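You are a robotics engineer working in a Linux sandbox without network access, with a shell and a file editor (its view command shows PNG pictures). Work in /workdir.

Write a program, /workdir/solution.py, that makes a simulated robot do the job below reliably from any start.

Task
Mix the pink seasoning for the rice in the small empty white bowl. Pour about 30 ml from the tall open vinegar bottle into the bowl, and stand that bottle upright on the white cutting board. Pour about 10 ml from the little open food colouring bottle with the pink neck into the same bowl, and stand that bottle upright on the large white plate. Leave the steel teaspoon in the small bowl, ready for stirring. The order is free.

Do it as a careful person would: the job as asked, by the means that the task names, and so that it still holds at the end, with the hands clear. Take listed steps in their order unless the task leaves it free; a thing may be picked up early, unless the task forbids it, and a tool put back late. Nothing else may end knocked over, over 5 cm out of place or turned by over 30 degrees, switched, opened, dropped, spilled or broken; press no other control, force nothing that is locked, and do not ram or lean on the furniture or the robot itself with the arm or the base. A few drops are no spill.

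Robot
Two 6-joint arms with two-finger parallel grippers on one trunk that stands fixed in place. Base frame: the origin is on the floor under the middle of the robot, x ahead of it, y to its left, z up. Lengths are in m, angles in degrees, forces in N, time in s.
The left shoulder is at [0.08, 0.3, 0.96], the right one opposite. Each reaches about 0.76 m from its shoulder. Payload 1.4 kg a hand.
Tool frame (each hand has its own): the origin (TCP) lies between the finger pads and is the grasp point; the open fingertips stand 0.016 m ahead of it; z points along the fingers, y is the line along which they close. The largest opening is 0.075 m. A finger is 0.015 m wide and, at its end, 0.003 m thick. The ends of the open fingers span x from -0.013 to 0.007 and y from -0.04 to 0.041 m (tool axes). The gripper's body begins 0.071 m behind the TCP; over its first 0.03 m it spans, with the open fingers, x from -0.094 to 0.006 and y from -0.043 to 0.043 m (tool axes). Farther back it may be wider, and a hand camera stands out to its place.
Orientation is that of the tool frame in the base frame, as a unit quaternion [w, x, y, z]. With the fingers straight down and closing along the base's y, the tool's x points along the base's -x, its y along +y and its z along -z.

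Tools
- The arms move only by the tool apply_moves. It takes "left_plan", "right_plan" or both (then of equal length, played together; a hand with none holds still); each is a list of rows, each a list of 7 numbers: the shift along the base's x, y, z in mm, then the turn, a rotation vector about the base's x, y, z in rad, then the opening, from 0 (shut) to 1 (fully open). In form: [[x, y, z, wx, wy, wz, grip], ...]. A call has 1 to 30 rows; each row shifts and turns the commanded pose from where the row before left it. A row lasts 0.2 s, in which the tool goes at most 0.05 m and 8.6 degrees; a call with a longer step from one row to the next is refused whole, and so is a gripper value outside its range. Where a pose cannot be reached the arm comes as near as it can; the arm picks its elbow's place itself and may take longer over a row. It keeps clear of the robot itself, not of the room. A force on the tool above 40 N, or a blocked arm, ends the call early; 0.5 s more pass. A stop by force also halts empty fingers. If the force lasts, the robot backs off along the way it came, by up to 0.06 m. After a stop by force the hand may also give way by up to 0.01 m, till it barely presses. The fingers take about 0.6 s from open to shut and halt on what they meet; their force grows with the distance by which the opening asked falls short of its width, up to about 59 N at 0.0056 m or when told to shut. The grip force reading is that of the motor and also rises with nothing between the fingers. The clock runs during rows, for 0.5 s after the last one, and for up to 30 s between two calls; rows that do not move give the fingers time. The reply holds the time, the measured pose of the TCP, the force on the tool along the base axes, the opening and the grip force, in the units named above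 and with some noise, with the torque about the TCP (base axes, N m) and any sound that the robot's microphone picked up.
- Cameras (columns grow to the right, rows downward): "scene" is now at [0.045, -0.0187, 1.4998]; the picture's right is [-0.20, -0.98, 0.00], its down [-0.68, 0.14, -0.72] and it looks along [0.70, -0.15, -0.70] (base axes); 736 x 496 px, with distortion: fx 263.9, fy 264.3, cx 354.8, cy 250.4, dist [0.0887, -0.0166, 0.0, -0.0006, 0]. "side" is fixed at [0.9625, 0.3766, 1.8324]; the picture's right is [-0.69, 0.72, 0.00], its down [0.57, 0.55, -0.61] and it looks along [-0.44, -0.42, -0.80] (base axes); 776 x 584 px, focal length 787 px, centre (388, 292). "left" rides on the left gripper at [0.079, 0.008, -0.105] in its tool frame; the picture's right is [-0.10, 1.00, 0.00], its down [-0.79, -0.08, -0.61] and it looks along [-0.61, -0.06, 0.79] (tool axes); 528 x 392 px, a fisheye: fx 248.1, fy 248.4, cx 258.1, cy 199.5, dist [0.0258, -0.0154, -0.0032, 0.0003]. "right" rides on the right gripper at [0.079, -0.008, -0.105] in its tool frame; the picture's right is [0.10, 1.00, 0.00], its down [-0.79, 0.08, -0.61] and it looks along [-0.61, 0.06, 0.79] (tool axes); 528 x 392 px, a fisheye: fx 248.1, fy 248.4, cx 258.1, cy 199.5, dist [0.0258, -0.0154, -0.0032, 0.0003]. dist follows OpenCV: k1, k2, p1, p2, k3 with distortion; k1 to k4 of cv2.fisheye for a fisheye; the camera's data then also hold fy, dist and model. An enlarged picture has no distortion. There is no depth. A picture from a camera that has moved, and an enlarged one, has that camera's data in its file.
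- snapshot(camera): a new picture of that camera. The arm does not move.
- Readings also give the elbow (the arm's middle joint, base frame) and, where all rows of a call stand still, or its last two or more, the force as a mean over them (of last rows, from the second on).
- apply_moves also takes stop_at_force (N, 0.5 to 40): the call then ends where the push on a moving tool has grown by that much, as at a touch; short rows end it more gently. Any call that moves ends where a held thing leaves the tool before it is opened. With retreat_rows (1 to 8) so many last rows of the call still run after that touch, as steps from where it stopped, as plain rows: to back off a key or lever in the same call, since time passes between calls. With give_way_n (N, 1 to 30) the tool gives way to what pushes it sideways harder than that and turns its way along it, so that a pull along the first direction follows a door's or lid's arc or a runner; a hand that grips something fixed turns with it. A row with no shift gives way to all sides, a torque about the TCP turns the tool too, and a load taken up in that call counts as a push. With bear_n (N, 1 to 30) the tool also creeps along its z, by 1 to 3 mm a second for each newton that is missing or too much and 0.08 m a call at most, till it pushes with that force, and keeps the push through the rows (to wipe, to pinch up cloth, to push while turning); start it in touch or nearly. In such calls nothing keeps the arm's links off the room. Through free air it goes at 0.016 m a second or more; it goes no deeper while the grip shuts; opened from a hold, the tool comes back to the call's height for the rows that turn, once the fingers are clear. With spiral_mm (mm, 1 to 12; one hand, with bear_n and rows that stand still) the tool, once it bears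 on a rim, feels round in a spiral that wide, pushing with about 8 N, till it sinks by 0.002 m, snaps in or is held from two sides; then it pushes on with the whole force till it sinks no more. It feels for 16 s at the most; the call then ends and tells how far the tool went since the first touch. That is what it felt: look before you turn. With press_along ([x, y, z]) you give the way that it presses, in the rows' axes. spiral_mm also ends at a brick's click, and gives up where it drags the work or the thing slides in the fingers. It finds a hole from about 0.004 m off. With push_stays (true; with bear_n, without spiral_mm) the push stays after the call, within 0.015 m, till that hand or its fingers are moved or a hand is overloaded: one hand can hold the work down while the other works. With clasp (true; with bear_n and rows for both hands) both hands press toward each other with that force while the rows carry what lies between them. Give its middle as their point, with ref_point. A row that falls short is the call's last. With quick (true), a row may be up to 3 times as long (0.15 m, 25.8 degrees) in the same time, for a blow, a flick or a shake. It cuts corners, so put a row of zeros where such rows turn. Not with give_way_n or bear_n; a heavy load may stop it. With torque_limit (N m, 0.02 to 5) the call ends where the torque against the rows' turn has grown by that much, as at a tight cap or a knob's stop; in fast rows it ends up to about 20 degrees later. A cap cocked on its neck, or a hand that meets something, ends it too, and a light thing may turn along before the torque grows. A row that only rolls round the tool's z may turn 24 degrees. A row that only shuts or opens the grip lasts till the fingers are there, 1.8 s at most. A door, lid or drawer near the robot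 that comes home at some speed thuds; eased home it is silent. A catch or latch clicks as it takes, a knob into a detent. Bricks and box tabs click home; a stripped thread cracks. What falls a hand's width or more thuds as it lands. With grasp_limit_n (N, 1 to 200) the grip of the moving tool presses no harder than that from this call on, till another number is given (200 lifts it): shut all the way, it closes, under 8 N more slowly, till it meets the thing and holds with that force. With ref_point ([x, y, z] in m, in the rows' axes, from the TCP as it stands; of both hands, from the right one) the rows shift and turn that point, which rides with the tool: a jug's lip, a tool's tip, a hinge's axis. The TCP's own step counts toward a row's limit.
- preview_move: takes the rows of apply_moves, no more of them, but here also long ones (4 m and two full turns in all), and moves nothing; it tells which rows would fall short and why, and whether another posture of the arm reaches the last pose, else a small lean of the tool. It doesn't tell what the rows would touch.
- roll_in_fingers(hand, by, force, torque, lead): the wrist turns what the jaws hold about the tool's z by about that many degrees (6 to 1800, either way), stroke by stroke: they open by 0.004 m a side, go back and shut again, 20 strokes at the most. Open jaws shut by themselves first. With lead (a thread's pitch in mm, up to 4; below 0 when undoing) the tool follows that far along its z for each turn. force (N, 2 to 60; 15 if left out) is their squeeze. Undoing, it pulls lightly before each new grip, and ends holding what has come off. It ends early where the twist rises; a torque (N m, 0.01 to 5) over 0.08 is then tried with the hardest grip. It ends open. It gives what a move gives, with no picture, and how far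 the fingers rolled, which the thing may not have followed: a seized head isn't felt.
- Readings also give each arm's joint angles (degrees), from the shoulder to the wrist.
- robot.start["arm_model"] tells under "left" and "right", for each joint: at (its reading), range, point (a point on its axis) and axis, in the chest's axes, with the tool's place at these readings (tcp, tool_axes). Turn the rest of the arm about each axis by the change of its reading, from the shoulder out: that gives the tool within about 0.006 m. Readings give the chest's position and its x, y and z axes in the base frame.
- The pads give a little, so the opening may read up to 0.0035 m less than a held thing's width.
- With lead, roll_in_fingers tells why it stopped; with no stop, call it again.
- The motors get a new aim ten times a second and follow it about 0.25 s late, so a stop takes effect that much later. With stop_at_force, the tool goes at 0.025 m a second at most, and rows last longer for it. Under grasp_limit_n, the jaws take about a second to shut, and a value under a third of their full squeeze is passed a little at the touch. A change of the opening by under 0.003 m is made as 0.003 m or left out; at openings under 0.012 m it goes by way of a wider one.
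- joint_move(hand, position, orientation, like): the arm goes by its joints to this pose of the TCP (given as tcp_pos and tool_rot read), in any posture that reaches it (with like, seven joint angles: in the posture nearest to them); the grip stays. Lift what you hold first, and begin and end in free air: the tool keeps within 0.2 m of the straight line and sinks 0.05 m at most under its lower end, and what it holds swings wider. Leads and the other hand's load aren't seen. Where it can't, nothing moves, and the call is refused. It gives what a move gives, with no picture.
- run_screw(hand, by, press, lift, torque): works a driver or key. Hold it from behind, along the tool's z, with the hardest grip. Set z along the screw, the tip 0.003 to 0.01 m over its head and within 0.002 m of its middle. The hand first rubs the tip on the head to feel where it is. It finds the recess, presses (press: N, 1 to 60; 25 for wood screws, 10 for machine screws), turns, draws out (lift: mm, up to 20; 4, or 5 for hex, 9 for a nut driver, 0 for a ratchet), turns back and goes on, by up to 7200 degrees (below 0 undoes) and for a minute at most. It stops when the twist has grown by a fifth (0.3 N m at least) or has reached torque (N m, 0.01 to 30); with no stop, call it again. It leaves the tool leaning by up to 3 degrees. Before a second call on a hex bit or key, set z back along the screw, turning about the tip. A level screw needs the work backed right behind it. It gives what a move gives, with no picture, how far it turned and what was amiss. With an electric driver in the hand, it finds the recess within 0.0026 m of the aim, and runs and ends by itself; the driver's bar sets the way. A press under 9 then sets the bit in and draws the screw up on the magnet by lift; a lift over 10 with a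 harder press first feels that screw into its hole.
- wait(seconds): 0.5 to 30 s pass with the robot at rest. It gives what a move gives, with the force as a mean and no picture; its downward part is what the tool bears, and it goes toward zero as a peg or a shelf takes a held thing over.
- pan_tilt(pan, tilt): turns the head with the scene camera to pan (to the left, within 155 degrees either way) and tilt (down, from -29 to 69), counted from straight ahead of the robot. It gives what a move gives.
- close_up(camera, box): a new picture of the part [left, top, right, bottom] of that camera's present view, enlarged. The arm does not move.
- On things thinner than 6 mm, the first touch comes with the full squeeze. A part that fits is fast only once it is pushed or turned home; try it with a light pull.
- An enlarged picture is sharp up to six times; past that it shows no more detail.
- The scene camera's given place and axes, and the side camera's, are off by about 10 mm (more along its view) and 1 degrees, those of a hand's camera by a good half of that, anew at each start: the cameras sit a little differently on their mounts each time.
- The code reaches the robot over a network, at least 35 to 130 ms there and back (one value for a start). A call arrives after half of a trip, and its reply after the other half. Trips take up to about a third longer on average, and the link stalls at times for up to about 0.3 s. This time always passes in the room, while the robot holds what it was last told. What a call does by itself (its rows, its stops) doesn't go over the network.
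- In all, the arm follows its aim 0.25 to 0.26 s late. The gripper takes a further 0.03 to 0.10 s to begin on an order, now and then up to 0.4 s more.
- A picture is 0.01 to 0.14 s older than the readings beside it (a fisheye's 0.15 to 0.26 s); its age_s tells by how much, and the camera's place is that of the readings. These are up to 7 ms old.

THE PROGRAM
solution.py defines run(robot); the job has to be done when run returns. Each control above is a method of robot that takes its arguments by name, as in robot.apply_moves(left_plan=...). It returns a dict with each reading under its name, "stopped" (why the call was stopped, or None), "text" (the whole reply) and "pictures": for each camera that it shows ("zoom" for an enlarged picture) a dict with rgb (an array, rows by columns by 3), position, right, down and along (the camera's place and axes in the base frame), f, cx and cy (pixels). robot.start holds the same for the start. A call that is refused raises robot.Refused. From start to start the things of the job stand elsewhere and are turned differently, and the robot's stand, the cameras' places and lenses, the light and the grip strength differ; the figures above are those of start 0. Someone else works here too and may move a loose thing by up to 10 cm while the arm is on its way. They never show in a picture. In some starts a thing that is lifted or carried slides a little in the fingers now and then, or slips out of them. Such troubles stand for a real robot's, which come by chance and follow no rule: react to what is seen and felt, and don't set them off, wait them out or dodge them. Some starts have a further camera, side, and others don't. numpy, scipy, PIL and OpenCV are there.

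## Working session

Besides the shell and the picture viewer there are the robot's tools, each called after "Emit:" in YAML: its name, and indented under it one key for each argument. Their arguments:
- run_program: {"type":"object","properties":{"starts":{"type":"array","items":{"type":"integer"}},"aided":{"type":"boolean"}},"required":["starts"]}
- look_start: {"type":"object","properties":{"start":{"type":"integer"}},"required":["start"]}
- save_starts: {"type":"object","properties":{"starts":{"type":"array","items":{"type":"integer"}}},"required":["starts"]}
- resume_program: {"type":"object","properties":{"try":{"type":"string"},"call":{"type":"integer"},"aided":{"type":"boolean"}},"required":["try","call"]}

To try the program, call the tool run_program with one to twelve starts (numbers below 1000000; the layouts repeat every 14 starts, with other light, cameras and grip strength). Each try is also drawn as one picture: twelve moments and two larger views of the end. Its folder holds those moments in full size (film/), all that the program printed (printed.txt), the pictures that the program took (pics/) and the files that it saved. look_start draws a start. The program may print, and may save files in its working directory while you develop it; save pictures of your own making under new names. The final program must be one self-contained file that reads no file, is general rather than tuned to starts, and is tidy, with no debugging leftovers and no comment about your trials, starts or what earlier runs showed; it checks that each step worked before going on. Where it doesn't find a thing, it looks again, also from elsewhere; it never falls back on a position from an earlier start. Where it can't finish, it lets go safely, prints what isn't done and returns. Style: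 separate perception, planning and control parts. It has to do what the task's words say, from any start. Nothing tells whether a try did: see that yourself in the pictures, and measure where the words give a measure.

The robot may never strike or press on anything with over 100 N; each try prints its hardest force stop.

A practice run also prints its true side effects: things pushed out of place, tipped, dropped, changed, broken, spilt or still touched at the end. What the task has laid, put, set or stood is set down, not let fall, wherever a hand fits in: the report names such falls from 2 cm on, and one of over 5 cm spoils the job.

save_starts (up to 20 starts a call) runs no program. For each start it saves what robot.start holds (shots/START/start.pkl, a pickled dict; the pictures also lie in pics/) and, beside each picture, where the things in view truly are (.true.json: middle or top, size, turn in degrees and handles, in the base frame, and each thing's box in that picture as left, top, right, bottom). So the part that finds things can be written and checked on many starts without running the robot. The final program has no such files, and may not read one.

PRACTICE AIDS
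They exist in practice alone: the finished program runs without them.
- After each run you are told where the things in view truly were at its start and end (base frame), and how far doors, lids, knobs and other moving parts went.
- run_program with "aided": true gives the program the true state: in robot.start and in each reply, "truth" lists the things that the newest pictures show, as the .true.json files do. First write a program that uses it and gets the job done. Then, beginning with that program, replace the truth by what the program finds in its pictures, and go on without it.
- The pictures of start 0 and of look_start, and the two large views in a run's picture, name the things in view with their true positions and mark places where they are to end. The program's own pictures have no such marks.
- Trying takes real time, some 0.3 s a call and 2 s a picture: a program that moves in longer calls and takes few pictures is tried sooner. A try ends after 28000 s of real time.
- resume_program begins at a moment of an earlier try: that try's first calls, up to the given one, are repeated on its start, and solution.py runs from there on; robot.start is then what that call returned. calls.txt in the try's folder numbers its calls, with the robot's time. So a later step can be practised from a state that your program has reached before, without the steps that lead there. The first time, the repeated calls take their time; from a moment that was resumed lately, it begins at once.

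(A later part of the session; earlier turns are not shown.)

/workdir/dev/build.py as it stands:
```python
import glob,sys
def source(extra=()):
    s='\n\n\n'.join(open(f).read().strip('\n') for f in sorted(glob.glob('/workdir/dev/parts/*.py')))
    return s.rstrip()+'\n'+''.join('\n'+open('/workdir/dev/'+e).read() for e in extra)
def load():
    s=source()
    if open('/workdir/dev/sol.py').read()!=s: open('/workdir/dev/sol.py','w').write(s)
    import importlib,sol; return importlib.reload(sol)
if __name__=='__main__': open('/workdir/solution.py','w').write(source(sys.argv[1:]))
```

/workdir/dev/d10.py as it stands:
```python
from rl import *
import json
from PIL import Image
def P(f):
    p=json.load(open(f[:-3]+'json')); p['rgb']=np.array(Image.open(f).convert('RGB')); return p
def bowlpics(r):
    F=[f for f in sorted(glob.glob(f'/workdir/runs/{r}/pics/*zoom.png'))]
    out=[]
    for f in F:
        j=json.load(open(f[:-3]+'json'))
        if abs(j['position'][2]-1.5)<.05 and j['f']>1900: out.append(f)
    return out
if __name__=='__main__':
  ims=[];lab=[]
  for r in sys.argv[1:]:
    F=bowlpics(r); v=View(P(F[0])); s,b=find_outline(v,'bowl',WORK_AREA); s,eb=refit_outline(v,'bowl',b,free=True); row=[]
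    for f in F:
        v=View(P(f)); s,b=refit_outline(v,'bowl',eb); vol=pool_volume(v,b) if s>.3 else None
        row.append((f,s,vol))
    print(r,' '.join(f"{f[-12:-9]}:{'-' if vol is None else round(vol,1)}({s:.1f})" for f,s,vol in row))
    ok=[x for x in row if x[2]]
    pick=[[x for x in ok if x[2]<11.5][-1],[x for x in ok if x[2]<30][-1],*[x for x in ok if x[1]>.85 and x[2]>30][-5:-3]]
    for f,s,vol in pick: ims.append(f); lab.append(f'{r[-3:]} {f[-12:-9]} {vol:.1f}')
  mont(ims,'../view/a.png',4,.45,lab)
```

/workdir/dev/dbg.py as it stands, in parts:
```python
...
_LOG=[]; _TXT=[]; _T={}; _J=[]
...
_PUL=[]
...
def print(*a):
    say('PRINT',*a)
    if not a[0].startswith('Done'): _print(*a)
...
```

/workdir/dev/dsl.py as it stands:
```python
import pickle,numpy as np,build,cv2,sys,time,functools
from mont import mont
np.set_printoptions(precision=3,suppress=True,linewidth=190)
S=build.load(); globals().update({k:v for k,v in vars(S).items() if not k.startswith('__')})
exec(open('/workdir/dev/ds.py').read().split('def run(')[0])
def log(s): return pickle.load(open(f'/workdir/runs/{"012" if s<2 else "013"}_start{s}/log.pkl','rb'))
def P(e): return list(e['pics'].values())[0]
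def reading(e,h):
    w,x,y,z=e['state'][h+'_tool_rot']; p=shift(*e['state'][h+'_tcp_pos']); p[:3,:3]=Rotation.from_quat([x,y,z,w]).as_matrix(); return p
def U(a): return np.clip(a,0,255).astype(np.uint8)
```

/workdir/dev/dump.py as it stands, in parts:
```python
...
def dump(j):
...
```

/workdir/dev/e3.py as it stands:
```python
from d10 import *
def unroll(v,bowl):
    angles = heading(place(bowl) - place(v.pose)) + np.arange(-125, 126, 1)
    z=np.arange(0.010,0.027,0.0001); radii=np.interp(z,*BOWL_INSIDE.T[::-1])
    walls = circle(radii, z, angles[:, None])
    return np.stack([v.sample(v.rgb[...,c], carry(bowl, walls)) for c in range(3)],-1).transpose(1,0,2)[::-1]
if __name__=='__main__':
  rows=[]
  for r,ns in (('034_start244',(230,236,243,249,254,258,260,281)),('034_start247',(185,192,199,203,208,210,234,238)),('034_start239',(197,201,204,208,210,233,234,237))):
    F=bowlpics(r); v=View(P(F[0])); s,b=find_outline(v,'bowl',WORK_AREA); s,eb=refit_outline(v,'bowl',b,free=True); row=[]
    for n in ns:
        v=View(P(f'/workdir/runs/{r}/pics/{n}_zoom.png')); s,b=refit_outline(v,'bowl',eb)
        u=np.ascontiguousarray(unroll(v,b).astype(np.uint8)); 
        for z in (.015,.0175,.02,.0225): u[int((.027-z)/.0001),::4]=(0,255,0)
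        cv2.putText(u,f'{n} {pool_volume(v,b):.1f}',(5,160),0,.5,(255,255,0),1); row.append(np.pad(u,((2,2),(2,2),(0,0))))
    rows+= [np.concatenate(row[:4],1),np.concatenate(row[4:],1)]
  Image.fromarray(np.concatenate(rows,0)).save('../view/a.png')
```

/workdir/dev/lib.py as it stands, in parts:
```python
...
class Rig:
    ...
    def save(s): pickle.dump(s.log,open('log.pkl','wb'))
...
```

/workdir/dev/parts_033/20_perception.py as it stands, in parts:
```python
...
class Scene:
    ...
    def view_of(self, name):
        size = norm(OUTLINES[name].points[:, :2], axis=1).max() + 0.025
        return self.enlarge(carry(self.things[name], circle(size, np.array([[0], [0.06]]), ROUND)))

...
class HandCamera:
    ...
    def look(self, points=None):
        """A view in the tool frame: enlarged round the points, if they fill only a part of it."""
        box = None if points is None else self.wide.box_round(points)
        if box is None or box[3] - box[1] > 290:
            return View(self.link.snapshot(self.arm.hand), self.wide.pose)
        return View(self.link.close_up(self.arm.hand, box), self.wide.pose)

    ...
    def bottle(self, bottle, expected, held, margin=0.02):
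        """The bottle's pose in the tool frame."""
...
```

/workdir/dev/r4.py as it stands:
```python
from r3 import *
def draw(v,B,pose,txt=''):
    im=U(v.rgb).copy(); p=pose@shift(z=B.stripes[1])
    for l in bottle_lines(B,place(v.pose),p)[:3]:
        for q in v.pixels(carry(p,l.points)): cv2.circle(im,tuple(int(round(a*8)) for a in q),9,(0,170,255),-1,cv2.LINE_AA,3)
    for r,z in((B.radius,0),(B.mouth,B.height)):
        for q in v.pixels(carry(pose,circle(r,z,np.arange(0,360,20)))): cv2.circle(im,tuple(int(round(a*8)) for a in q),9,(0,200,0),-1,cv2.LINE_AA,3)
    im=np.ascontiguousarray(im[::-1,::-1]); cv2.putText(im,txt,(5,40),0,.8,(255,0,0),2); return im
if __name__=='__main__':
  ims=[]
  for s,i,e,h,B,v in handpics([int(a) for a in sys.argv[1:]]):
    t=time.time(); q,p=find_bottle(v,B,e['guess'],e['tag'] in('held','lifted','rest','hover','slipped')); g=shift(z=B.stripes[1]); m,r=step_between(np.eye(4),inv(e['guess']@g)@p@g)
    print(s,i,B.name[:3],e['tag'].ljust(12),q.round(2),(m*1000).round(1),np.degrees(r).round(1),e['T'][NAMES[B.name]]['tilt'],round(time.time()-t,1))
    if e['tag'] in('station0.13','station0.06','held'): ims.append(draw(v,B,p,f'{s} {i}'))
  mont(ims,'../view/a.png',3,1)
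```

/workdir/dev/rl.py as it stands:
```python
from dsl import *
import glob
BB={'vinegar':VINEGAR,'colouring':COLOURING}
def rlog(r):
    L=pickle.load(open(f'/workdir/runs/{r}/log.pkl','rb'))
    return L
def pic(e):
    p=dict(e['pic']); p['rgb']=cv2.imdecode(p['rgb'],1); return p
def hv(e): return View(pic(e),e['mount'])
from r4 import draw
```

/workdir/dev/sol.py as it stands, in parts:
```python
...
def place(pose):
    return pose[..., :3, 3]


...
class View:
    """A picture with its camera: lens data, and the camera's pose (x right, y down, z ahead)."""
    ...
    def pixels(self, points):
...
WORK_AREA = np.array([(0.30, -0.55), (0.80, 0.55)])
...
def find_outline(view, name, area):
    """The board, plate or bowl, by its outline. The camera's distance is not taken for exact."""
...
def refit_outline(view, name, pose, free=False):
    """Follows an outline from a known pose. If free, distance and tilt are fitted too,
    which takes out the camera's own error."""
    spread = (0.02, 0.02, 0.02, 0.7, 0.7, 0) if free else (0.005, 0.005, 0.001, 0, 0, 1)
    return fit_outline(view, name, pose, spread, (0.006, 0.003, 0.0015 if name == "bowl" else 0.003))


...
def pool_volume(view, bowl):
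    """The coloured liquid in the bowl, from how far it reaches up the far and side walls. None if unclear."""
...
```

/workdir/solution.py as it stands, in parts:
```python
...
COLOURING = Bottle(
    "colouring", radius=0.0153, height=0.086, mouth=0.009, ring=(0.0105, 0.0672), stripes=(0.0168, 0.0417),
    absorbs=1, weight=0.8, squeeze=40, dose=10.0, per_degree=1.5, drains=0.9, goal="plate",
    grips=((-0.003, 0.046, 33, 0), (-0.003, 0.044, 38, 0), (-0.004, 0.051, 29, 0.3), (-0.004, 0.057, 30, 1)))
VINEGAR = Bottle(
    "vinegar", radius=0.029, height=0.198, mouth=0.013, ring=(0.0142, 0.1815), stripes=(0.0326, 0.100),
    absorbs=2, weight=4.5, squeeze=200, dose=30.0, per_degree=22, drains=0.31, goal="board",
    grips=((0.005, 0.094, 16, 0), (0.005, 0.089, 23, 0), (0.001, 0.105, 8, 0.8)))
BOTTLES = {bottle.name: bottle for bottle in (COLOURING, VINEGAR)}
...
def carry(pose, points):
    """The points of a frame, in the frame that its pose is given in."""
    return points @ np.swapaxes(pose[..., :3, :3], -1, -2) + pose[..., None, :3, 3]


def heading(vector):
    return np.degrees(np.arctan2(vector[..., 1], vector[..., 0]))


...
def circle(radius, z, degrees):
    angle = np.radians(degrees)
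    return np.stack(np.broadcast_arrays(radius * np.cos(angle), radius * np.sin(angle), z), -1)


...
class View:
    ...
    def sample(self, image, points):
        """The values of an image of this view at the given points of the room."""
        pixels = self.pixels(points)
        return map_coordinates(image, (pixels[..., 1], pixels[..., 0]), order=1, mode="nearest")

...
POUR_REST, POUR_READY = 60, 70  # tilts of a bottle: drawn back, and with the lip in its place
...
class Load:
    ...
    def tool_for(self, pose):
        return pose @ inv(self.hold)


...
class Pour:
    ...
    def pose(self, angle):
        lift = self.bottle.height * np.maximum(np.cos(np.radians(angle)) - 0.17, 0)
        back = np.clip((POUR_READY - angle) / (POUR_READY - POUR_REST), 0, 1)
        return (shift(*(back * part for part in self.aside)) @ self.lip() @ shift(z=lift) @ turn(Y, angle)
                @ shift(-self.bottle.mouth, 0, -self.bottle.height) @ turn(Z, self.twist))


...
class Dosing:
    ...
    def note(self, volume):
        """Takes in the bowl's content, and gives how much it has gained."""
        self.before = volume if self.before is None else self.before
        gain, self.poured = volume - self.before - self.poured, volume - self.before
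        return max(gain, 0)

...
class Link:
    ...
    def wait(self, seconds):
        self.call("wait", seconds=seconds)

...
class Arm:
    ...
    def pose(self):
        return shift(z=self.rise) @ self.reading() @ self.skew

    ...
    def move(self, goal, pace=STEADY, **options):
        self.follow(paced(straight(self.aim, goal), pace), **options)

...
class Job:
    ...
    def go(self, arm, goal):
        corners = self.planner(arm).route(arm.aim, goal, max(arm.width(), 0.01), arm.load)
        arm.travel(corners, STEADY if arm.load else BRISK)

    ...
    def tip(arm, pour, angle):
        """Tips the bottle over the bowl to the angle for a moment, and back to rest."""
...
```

View /workdir/view/a.png

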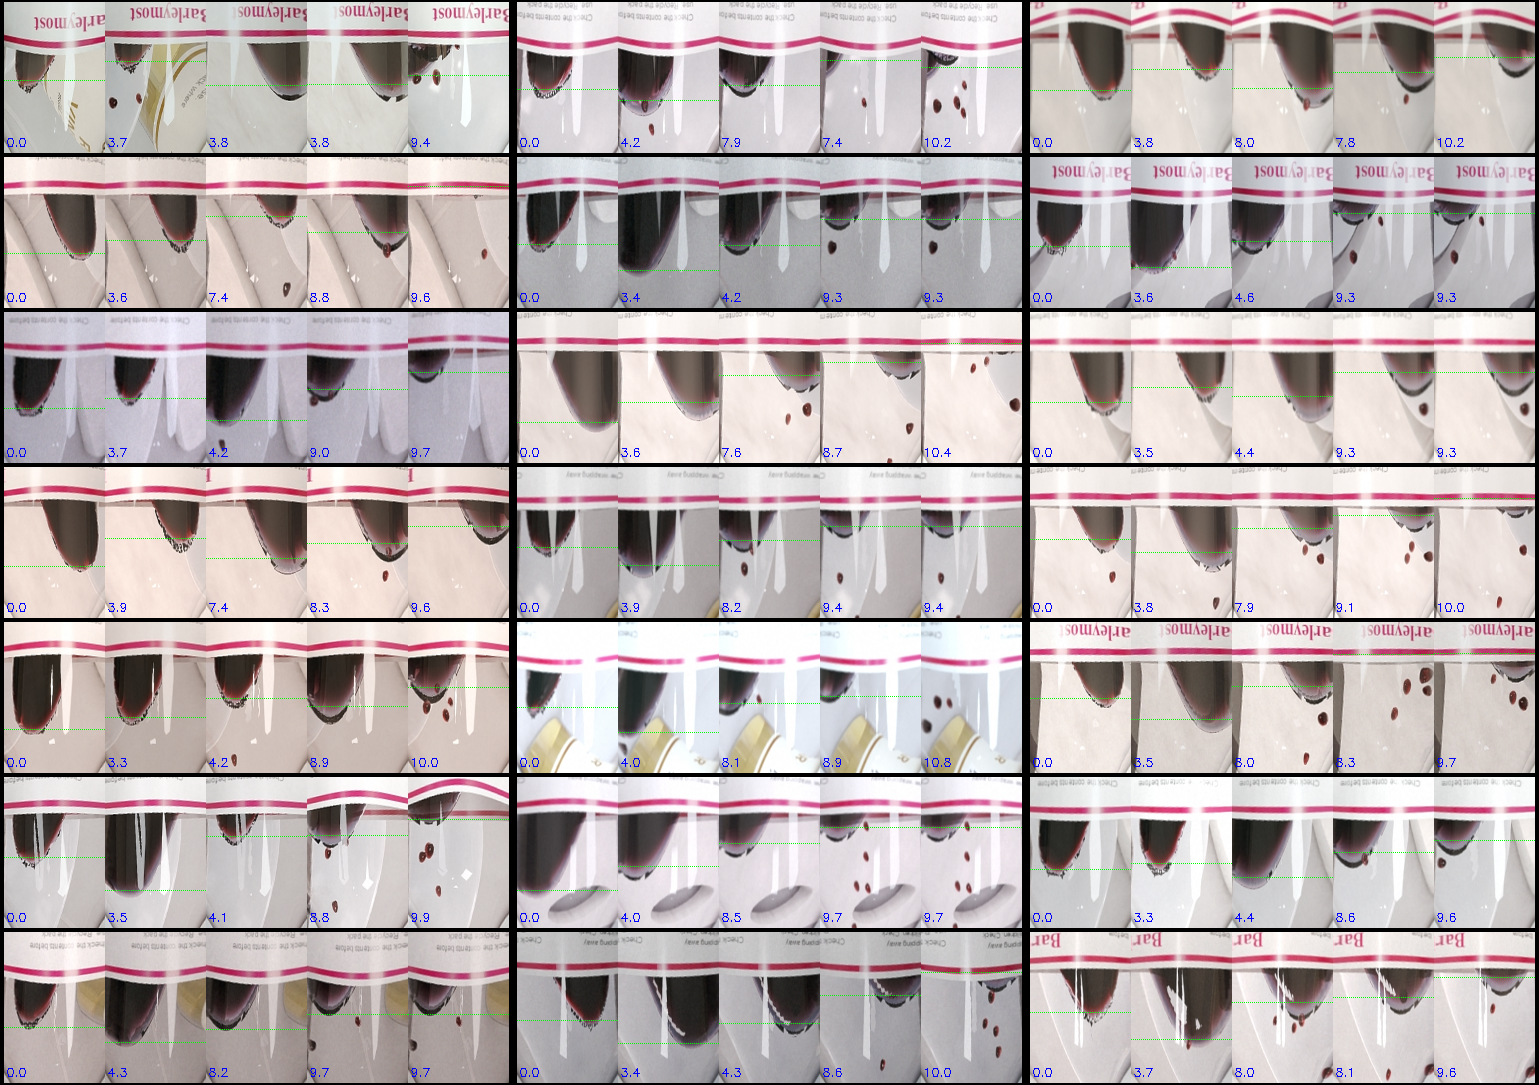

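```bash
cd /workdir/dev && python3 d10.py 033_start232 | sed 's/([01]\.[0-9])//g'; cat > f2.py <<'E'
from e3 import *
def show(spec,out='../view/a.png'):
  tiles=[]
  for r,ns in spec:
    F=bowlpics(r); v=View(P(F[0])); s,b=find_outline(v,'bowl',WORK_AREA); s,eb=refit_outline(v,'bowl',b,free=True)
    for n in ns:
        v=View(P(f'/workdir/runs/{r}/pics/{n:03d}_zoom.png')); s,b=refit_outline(v,'bowl',eb)
        u=np.ascontiguousarray(unroll(v,b).astype(np.uint8))
        for z in (.0125,.015,.0175,.02,.0225): u[int((.027-z)/.0001),::6]=(0,255,0)
        c=v.pixels(place(b)+[0,0,.018]).astype(int); crop=cv2.resize(v.rgb[c[1]-105:c[1]+65,c[0]-150:c[0]+150].astype(np.uint8),(251,142),interpolation=cv2.INTER_AREA)
        vol=pool_volume(v,b)
        cv2.putText(u,f'{r[-3:]}/{n} {vol and round(vol,1)}',(5,14),0,.45,(0,0,255),1); tiles.append(np.pad(np.concatenate([crop,u]),((2,2),(2,2),(0,0))))
  tiles+=[tiles[0]*0]*(-len(tiles)%6)
  Image.fromarray(np.concatenate([np.concatenate(tiles[i:i+6],1) for i in range(0,len(tiles),6)],0)).save(out)
if __name__=='__main__':
  show([(a.split(':')[0],[int(x) for x in a.split(':')[1].split(',')]) for a in sys.argv[1:]])
E
```

```text
033_start232 029:0.0 031:0.0 059:0.0 063:0.0 071:0.0 076:0.0 081:3.2 083:3.9 088:7.7 090:7.8 095:9.4 097:9.4 102:9.7 123:9.6 124:9.6 127:9.6 129:9.6 131:9.6 155:9.8 158:9.8 165:8.1 167:9.8 172:8.3 174:9.8 179:9.8 183:9.8 188:10.4 192:11.1 197:17.9 199:18.0 203:18.8 208:19.4 212:19.4 217:27.5 219:27.2 223:43.2 226:31.0 230:52.0 232:37.4 237:53.7 239:40.7 258:40.3 259:40.3 262:40.4 290:40.4 298:53.3
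```

```bash
cd /workdir/dev && python3 f2.py 033_start232:83,90,97,158,165,167,199,219,223,226,237,239 034_start245:98,103,108,110,134,250
```

```text
(no output)
```

View /workdir/view/a.png

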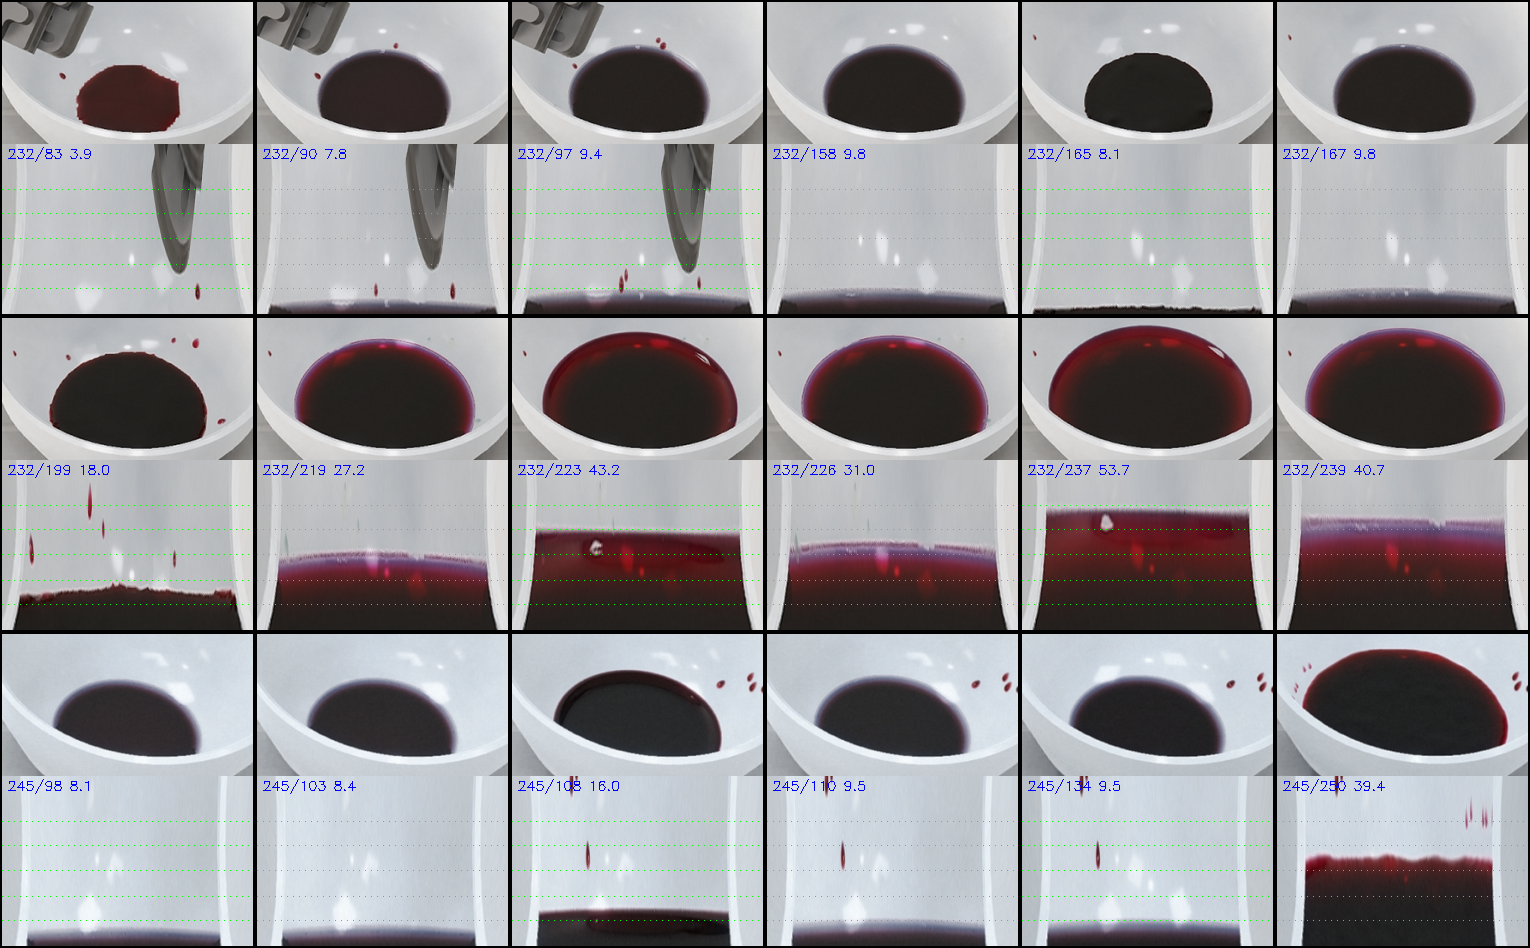

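```bash
cd /workdir/dev && cp -r parts parts_034 && sed -n 625,650p parts/20_perception.py && cat > exp1.py <<'E'
# ---- calibration experiment ----
_REC=[]
def _enc(v):
    p=dict(v.picture); p['rgb']=cv2.imencode('.png',np.asarray(p['rgb']))[1]; return p,v.pose
def _record(self,arm,bottle,pour,angle,tilts):
    cam=self.cameras[arm.hand]; rec=dict(B=bottle.name,angle=angle,read=_PUL[-1] if _PUL else 0,pools=[],hand=[])
    def pool():
        view=self.scene.view_of('bowl'); s,b=refit_outline(view,'bowl',self.scene.exact_bowl)
        rec['pools'].append((_enc(view),b,s,pool_volume(view,b),self.link.readings['time']))
    self.link.wait(1.5); pool(); self.link.wait(3); pool()
    for t in tilts:
        if t!=POUR_REST: arm.move(arm.load.tool_for(pour.pose(t)),(0.05,8)); self.link.wait(3.5)
        try: hold=cam.bottle(bottle,arm.load.hold,held=True); e=_LOG[-1]; views=[(e['pic'],e['mount'])]
        except Setback: continue
        if bottle is VINEGAR:
            z=(0.005,0.035) if t<=60 else (0.1,0.15)
            views.append(_enc(cam.look(carry(hold,circle(.029,np.array(z)[:,None],np.arange(0,360,30)).reshape(-1,3)))))
        rec['hand'].append((t,hold,arm.pose(),views))
    arm.move(arm.load.tool_for(pour.pose(POUR_REST)),(0.05,8))
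    _REC.append(rec); pickle.dump(_REC,open('rec.pkl','wb'))
    return rec['pools'][-1][3] or 0
def _dose(self,arm,bottle,dosing):
    load,planner=arm.load,self.planner(arm)
    cost,pour=planner.pour(bottle,load)
    self.go(arm,load.tool_for(pour.pose(POUR_REST))); self.tip(arm,pour,POUR_READY)
    tilts=(60,67) if bottle is COLOURING else (60,50,70)
    v0=_record(self,arm,bottle,pour,0,tilts); angle=80.; last=v0
    for _ in range(40):
        self.tip(arm,pour,angle); self.link.wait(1); v=self.scene.pool() or 0
        if v>v0+1: 
            v=_record(self,arm,bottle,pour,angle,tilts); angle+=.8 if bottle is COLOURING else np.clip(.25+(4-(v-last))*.1,0,.6)
        else: angle+=.7
        last=v
        if v>(12.5 if bottle is COLOURING else 54): break
    dosing.note(v); dosing.poured=99; dosing.closed=True
Job.dose=_dose
Job.add_spoon=lambda s:True
E
python3 build.py dbg.py exp1.py && python3 -c "import ast;ast.parse(open('/workdir/solution.py').read())"
```

```text
        return mount is not None

    def room_view(self, points=None):
        """A view in the base frame, and where the fingers are in it."""
        view = self.look(None if points is None else carry(inv(self.arm.pose()), points))
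        return View(view.picture, self.arm.pose() @ view.pose), fingers_in(view, self.arm.width())

    def bottle(self, bottle, expected, held, margin=0.02):
        """The bottle's pose in the tool frame."""
        for extra in (margin, margin + 0.018):
            side = bottle.radius + extra
            frame = place(shift(0, *grid((-side, side), (bottle.stripes[0] - extra, bottle.ring[1] + extra))))
            seen, pose = find_bottle(self.look(carry(expected, frame)), bottle, expected, held)
            if seen > 0.55:
                return pose
        raise Setback(f"the {self.arm.hand} hand's camera does not find the {bottle.name} bottle")

    def spoon(self, expected):
        """The pose of the spoon on the counter, in the base frame. None if it is not clearly seen."""
        around = place(shift(*grid((-0.04, SPOON_LENGTH + 0.05), (-0.06, 0.06))))
        view, hidden = self.room_view(carry(expected, around))
        score, pose = find_spoon(view, area_round(middle_of("spoon", expected), 0.045), hidden,
                                 heading(expected[:3, 0]) + np.arange(-18, 19, 2))
        return pose if score > 0.38 else None
```

Emit:
run_program:
  starts: [221,232,247]
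  aided: true

```text
start 221: the program ran to its end; ended at 1123 s after 603 calls; force stops 0; side effects: none; picture: runs/035_start221/film.png
truly, at the start (base frame, m): rice vinegar bottle middle [0.574, -0.292, 0.999], turned 67.0 degrees; small rice bowl middle [0.528, 0.059, 0.93], turned 39.0 degrees; board top [0.765, 0.08, 0.911], turned -88.0 degrees; food colouring bottle middle [0.383, 0.19, 0.943], turned -17.0 degrees; serving plate top [0.52, 0.32, 0.906], turned -90.0 degrees; teaspoon middle [0.39, 0.041, 0.907], turned 111.0 degrees; vinegar cap middle [0.5, -0.3, 0.908], turned -90.0 degrees; serving plate middle [0.52, 0.32, 0.91], turned -90.0 degrees; right unit drawer middle [0.577, -0.2, 0.78], slid to 0.0 (shut 0.0, open 0.475); colouring cap middle [0.6, 0.43, 0.908], turned -90.0 degrees; right middle cupboard door middle [0.379, 0.276, 0.51], turned to 0.0 degrees (shut 0.0, open 108.0)
truly, at the end (base frame, m): rice vinegar bottle middle [0.702, -0.026, 1.01], turned 114.0 degrees; small rice bowl middle [0.528, 0.059, 0.93], turned 39.0 degrees; board top [0.765, 0.08, 0.911], turned -89.0 degrees; food colouring bottle middle [0.526, 0.321, 0.949], turned -11.0 degrees; serving plate top [0.52, 0.32, 0.906], turned -90.0 degrees; teaspoon middle [0.39, 0.041, 0.907], turned 111.0 degrees
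truly, parts that move: right unit drawer slides from 0 (shut) to 475 (open) mm: 0 at the start, 0 to 0 on the way, 0 at the end; right middle cupboard door turns from 0 (shut) to 108 (open) degrees: 0 at the start, 0 to 0 on the way, 0 at the end; lunch box catch turns from 0 (shut) to 100 (open) degrees: 0 at the start, 0 to 0 on the way, 0 at the end; lunch box lid turns from 0 (shut) to 105 (open) degrees: -0 at the start, -0 to -0 on the way, -0 at the end
Trying again: the vinegar is not quite where it was expected
NOT done: spoon in the bowl

start 232: the program ran to its end; ended at 988 s after 553 calls; force stops 0; side effects: none; picture: runs/035_start232/film.png
truly, at the start (base frame, m): rice vinegar bottle middle [0.44, -0.178, 0.999], turned -157.0 degrees; small rice bowl middle [0.524, -0.049, 0.93], turned 66.0 degrees; board top [0.765, 0.03, 0.911], turned -88.0 degrees; food colouring bottle middle [0.584, 0.116, 0.943], turned 26.0 degrees; serving plate top [0.468, 0.379, 0.906], turned -95.0 degrees; teaspoon middle [0.41, -0.05, 0.907], turned -90.0 degrees; vinegar cap middle [0.5, -0.35, 0.908], turned -90.0 degrees; serving plate middle [0.468, 0.379, 0.91], turned -95.0 degrees; right unit drawer middle [0.577, -0.25, 0.78], slid to 0.0 (shut 0.0, open 0.475); colouring cap middle [0.6, 0.38, 0.908], turned -90.0 degrees; right middle cupboard door middle [0.379, 0.226, 0.51], turned to 0.0 degrees (shut 0.0, open 108.0)
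truly, at the end (base frame, m): rice vinegar bottle middle [0.709, 0.083, 1.01], turned -132.0 degrees; small rice bowl middle [0.524, -0.049, 0.93], turned 66.0 degrees; board top [0.765, 0.03, 0.911], turned -88.0 degrees; food colouring bottle middle [0.482, 0.372, 0.949], turned 53.0 degrees; serving plate top [0.468, 0.379, 0.906], turned -95.0 degrees; teaspoon middle [0.41, -0.05, 0.907], turned -90.0 degrees; serving plate middle [0.468, 0.379, 0.91], turned -95.0 degrees
truly, parts that move: right unit drawer slides from 0 (shut) to 475 (open) mm: 0 at the start, 0 to 0 on the way, 0 at the end; right middle cupboard door turns from 0 (shut) to 108 (open) degrees: 0 at the start, 0 to 0 on the way, 0 at the end
NOT done: spoon in the bowl

start 247: the program ran to its end; ended at 1058 s after 600 calls; force stops 0; side effects: none; picture: runs/035_start247/film.png
truly, at the start (base frame, m): rice vinegar bottle middle [0.558, -0.1, 0.999], turned 16.0 degrees; small rice bowl middle [0.519, 0.055, 0.93], turned 121.0 degrees; board top [0.765, 0.03, 0.911], turned -88.0 degrees; food colouring bottle middle [0.391, 0.064, 0.943], turned -163.0 degrees; serving plate top [0.52, 0.27, 0.906], turned -90.0 degrees; teaspoon middle [0.418, -0.108, 0.907], turned 81.0 degrees; serving plate middle [0.52, 0.27, 0.91], turned -90.0 degrees; vinegar cap middle [0.5, -0.35, 0.908], turned -90.0 degrees; right unit drawer middle [0.577, -0.25, 0.78], slid to 0.0 (shut 0.0, open 0.475); colouring cap middle [0.6, 0.38, 0.908], turned -90.0 degrees; right middle cupboard door middle [0.379, 0.226, 0.51], turned to 0.0 degrees (shut 0.0, open 108.0)
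truly, at the end (base frame, m): rice vinegar bottle middle [0.711, -0.056, 1.01], turned -13.0 degrees; small rice bowl middle [0.519, 0.055, 0.93], turned 121.0 degrees; board top [0.765, 0.03, 0.911], turned -89.0 degrees; food colouring bottle middle [0.524, 0.27, 0.949], turned -145.0 degrees; serving plate top [0.52, 0.27, 0.906], turned -90.0 degrees; teaspoon middle [0.418, -0.108, 0.907], turned 81.0 degrees
truly, parts that move: right unit drawer slides from 0 (shut) to 475 (open) mm: 0 at the start, 0 to 0 on the way, 0 at the end; right middle cupboard door turns from 0 (shut) to 108 (open) degrees: 0 at the start, 0 to 0 on the way, 0 at the end; lunch box catch turns from 0 (shut) to 100 (open) degrees: 0 at the start, 0 to 0 on the way, 0 at the end
NOT done: spoon in the bowl
```

```bash
cd /workdir/dev && cp final_033.py ../solution.py && cat > f3.py <<'E'
from rl import *
from PIL import Image
def V_(pp):
    p=dict(pp[0]); p['rgb']=cv2.imdecode(p['rgb'],1); return View(p,pp[1])
def rec(r): return pickle.load(open(f'/workdir/runs/{r}/rec.pkl','rb'))
def wall(v,hold,r,z,phi): 
    pts=carry(hold,circle(r,z[:,None],phi)); return np.stack([v.sample(v.rgb[...,c],pts) for c in range(3)],-1)
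def down(hold,pose): return heading((pose@hold)[2,:3]*-1)
def sheet(tiles,n,out='../view/a.png'):
    tiles=[np.pad(t,((2,2),(2,2),(0,0))) for t in tiles]; tiles+=[tiles[0]*0]*(-len(tiles)%n)
    Image.fromarray(np.concatenate([np.concatenate(tiles[i:i+n],1) for i in range(0,len(tiles),n)],0)).save(out)
if __name__=='__main__':
  tiles=[]
  for r in sys.argv[1:]:
    R=rec(r)
    for B in BOTTLES: print(r,B,' '.join(f"{x['read']:.1f}:{x['pools'][0][3] or 0:.1f}/{x['pools'][1][3] or 0:.1f}" for x in R if x['B']==B))
    row=[]
    for x in R:
        if x['B']!='colouring': continue
        col=[]
        for t,hold,pose,views in x['hand']:
            z=np.arange(.040,.072,.0002); u=np.ascontiguousarray(wall(V_(views[0]),hold,.0139,z,down(hold,pose)+np.arange(-75,76,1.5)).astype(np.uint8))
            u[::25,::8]=(0,255,0); cv2.putText(u,f"{t} {x['pools'][1][3] or 0:.1f}",(2,154),0,.4,(0,0,255),1); col.append(u)
        if len(col)==2: row.append(np.concatenate(col))
    tiles+=row[:15]+[row[0]*0]*(15-len(row))
  sheet(tiles,15)
E
python3 f3.py 035_start221 035_start232 035_start247
```

```text
035_start221 colouring 69.6:0.0/0.0 83.7:2.8/2.9 84.3:3.8/3.8 85.2:4.3/4.3 86.4:4.7/4.7 87.1:8.0/8.0 87.7:9.0/9.0 88.6:9.8/9.7 89.3:10.5/10.5 90.1:10.7/10.7 91.0:11.6/11.5 91.5:12.2/12.3 92.4:12.9/13.0
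035_start221 vinegar 68.8:12.8/12.9 90.6:17.2/17.2 90.6:21.0/21.0 91.1:26.4/26.8 90.8:27.4/27.2 91.5:36.2/36.0 91.6:40.6/40.8 91.7:41.6/41.3 92.2:48.9/48.6 92.2:51.9/51.8 92.8:54.0/53.1 93.0:57.5/57.5
035_start232 colouring 69.5:0.0/0.0 85.2:3.8/3.8 86.0:3.9/3.9 86.9:4.1/4.1 87.7:4.5/4.5 88.4:8.4/8.4 89.1:9.5/9.5 90.2:10.3/10.3 90.7:11.0/11.0 91.6:11.3/11.3 92.6:12.3/12.3 93.3:12.8/12.8
035_start232 vinegar 68.1:12.7/12.7 87.6:15.2/15.2 88.2:17.4/17.4 88.5:23.4/23.4 88.4:26.4/26.5 88.9:28.9/28.9 89.5:39.9/40.4 89.6:48.3/48.4 89.3:49.3/49.4 89.7:52.0/51.8 90.3:54.2/54.5
035_start247 colouring 69.6:0.0/0.0 85.9:3.5/3.5 86.7:3.9/3.8 87.4:4.2/4.2 88.6:4.3/4.3 89.0:7.8/7.8 90.3:8.8/8.8 90.6:9.5/9.5 91.7:9.7/9.7 92.5:10.6/10.6 93.3:11.4/11.4 94.1:12.2/12.2 95.1:12.9/12.9
035_start247 vinegar 68.8:12.7/12.7 86.1:16.2/16.2 86.3:18.3/18.2 86.3:22.5/22.5 86.7:25.7/25.6 87.5:30.5/30.6 87.5:35.8/35.9 87.4:39.4/39.2 87.9:40.6/40.6 88.2:47.2/47.2 88.3:49.6/50.0 88.7:53.8/53.6 89.2:57.7/58.3
```

View /workdir/view/a.png

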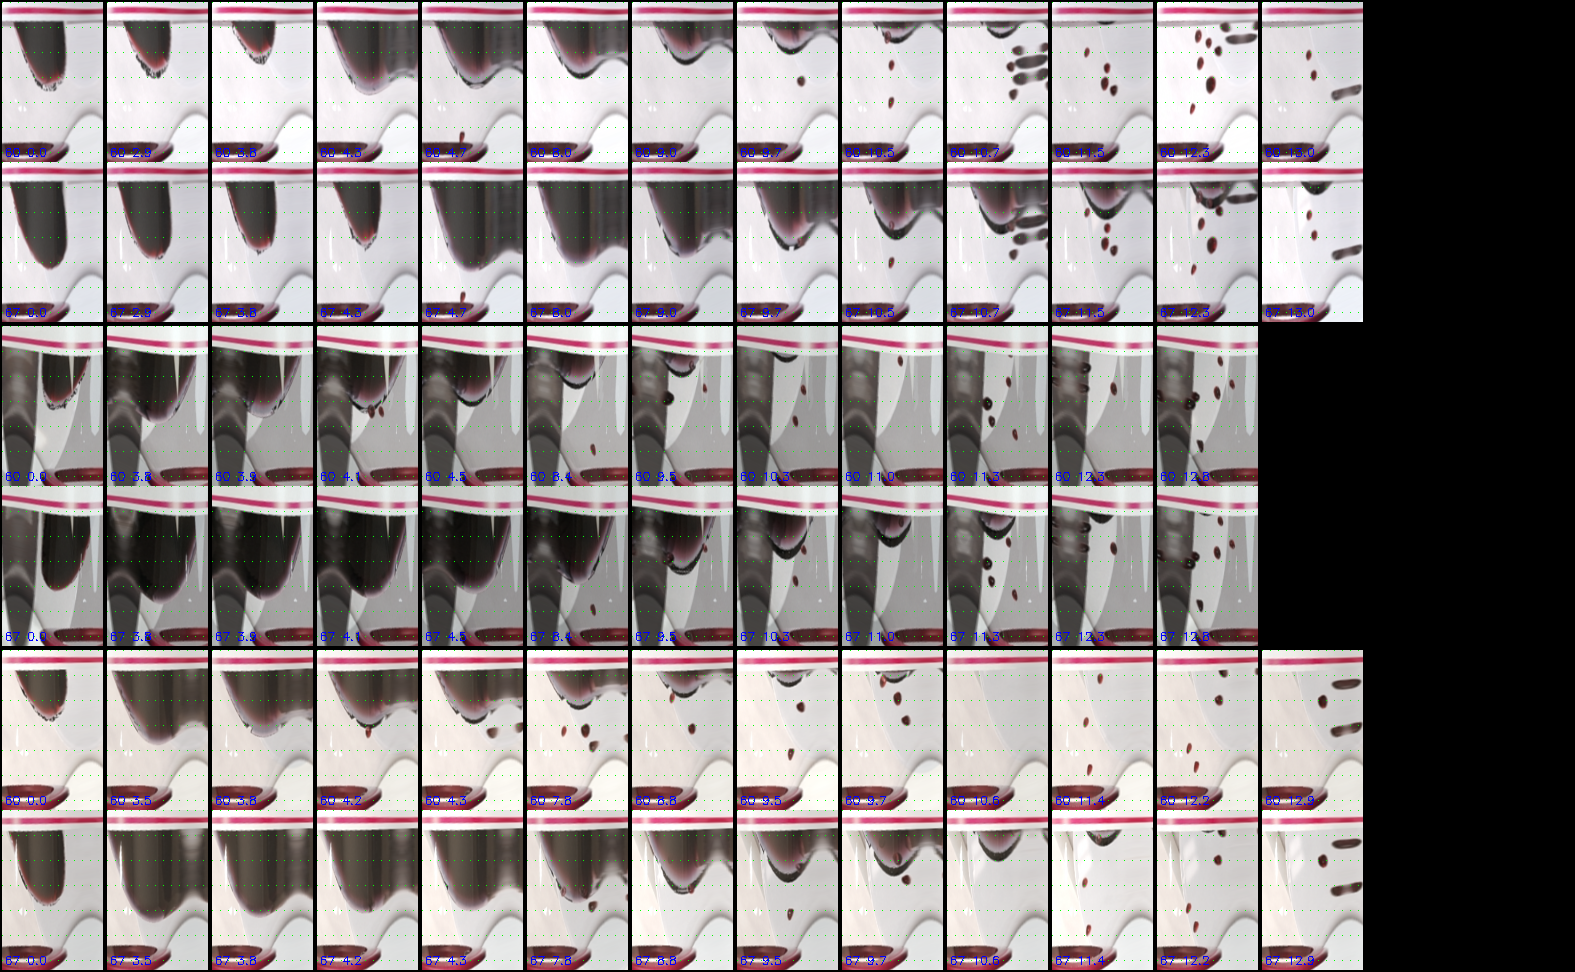

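```bash
cd /workdir/dev && python3 - <<'E'
from f3 import *
R=[x for x in rec('035_start221') if x['B']=='vinegar']
tiles=[]
for k in (0,4,8,11):
    x=R[k]
    for t,hold,pose,views in x['hand']:
        v=V_(views[1]); im=cv2.resize(v.rgb.astype(np.uint8),(500,280),interpolation=cv2.INTER_AREA); cv2.putText(im,f"{t} {x['pools'][1][3]:.1f} {v.rgb.shape[:2]}",(2,274),0,.5,(0,0,255),1); tiles.append(im)
sheet(tiles,3)
E
```

```text
(no output)
```

View /workdir/view/a.png

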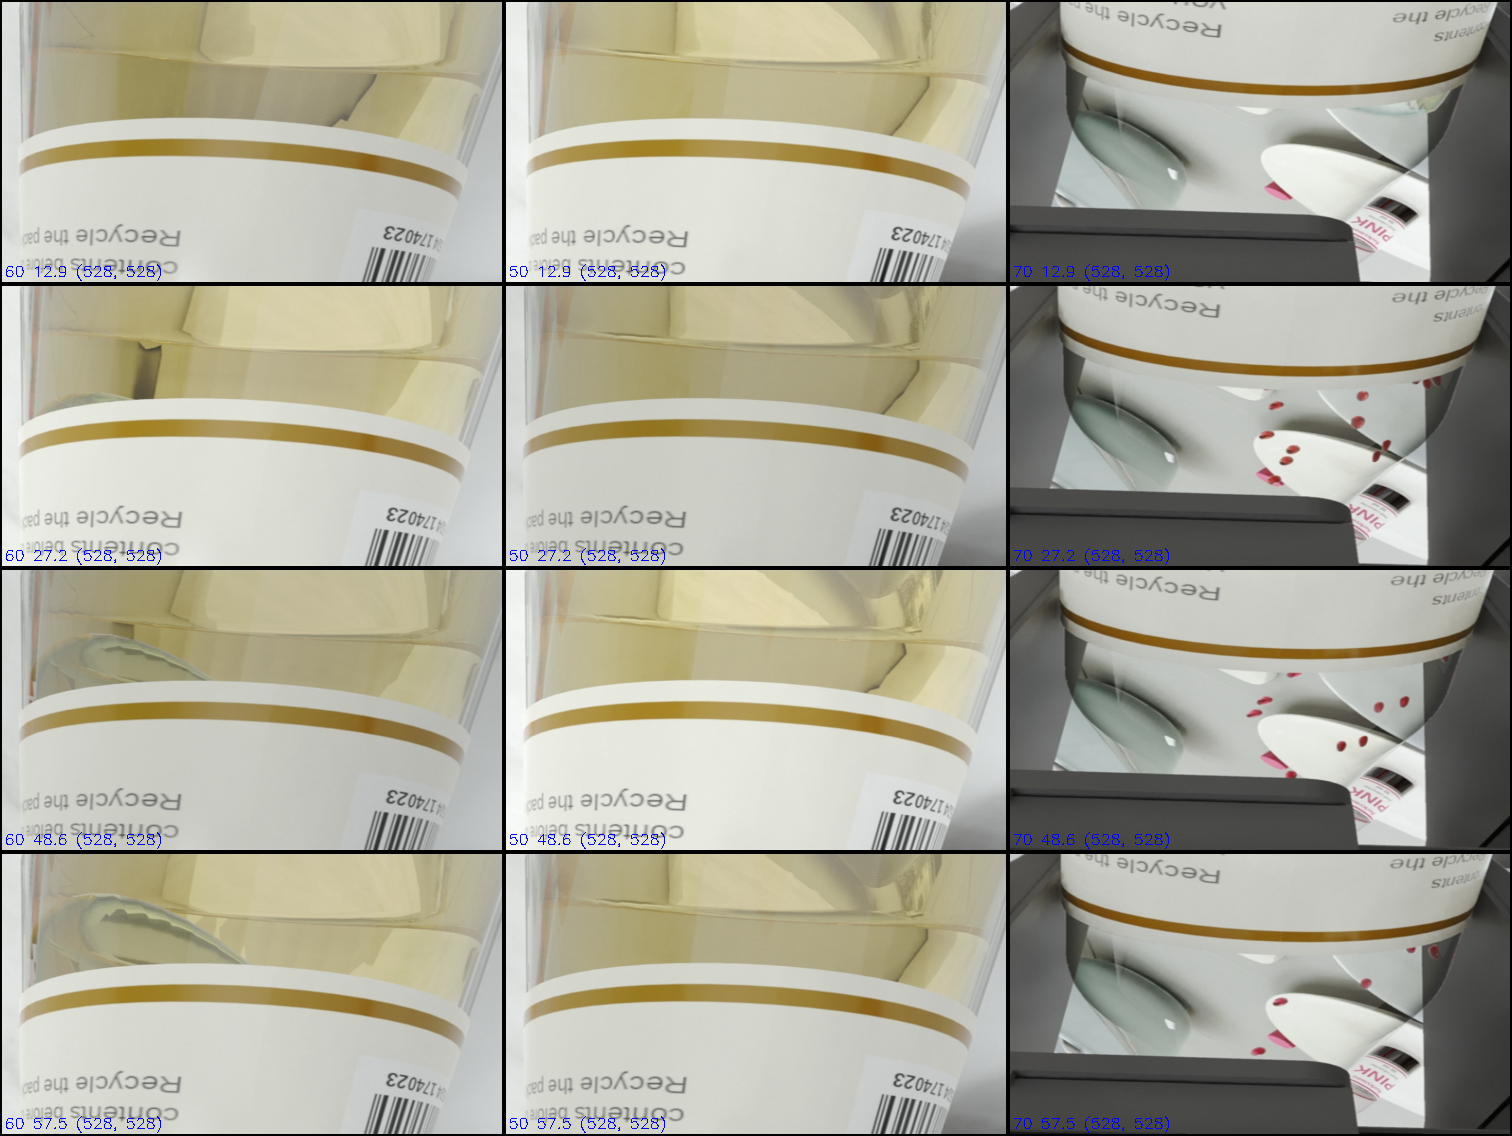

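```bash
cd /workdir/dev && cat > f4.py <<'E'
from f3 import *
tiles=[]
for r in sys.argv[1:]:
    R=[x for x in rec(r) if x['B']=='vinegar']; row=[]
    for x in R:
        col=[]
        for t,hold,pose,views in x['hand']:
            if t==50: continue
            z=np.arange(0,.034,.0002); u=wall(V_(views[1 if t==60 else 0]),hold,.027,z,down(hold,pose)+180+np.arange(-60,60,1.))
            m=u[20:140].mean((0,1)); u=np.ascontiguousarray(np.clip((u-m)*3+128,0,255).astype(np.uint8))
            u[::25,::8]=(0,255,0); cv2.putText(u,f"{t} {x['pools'][1][3] or 0:.1f}",(2,166),0,.4,(0,0,255),1); col.append(u)
        if len(col)==2: row.append(np.concatenate(col))
    tiles+=row[:13]+[row[0]*0]*(13-len(row))
sheet(tiles,13)
E
python3 f4.py 035_start221 035_start232 035_start247
```

```text
(no output)
```

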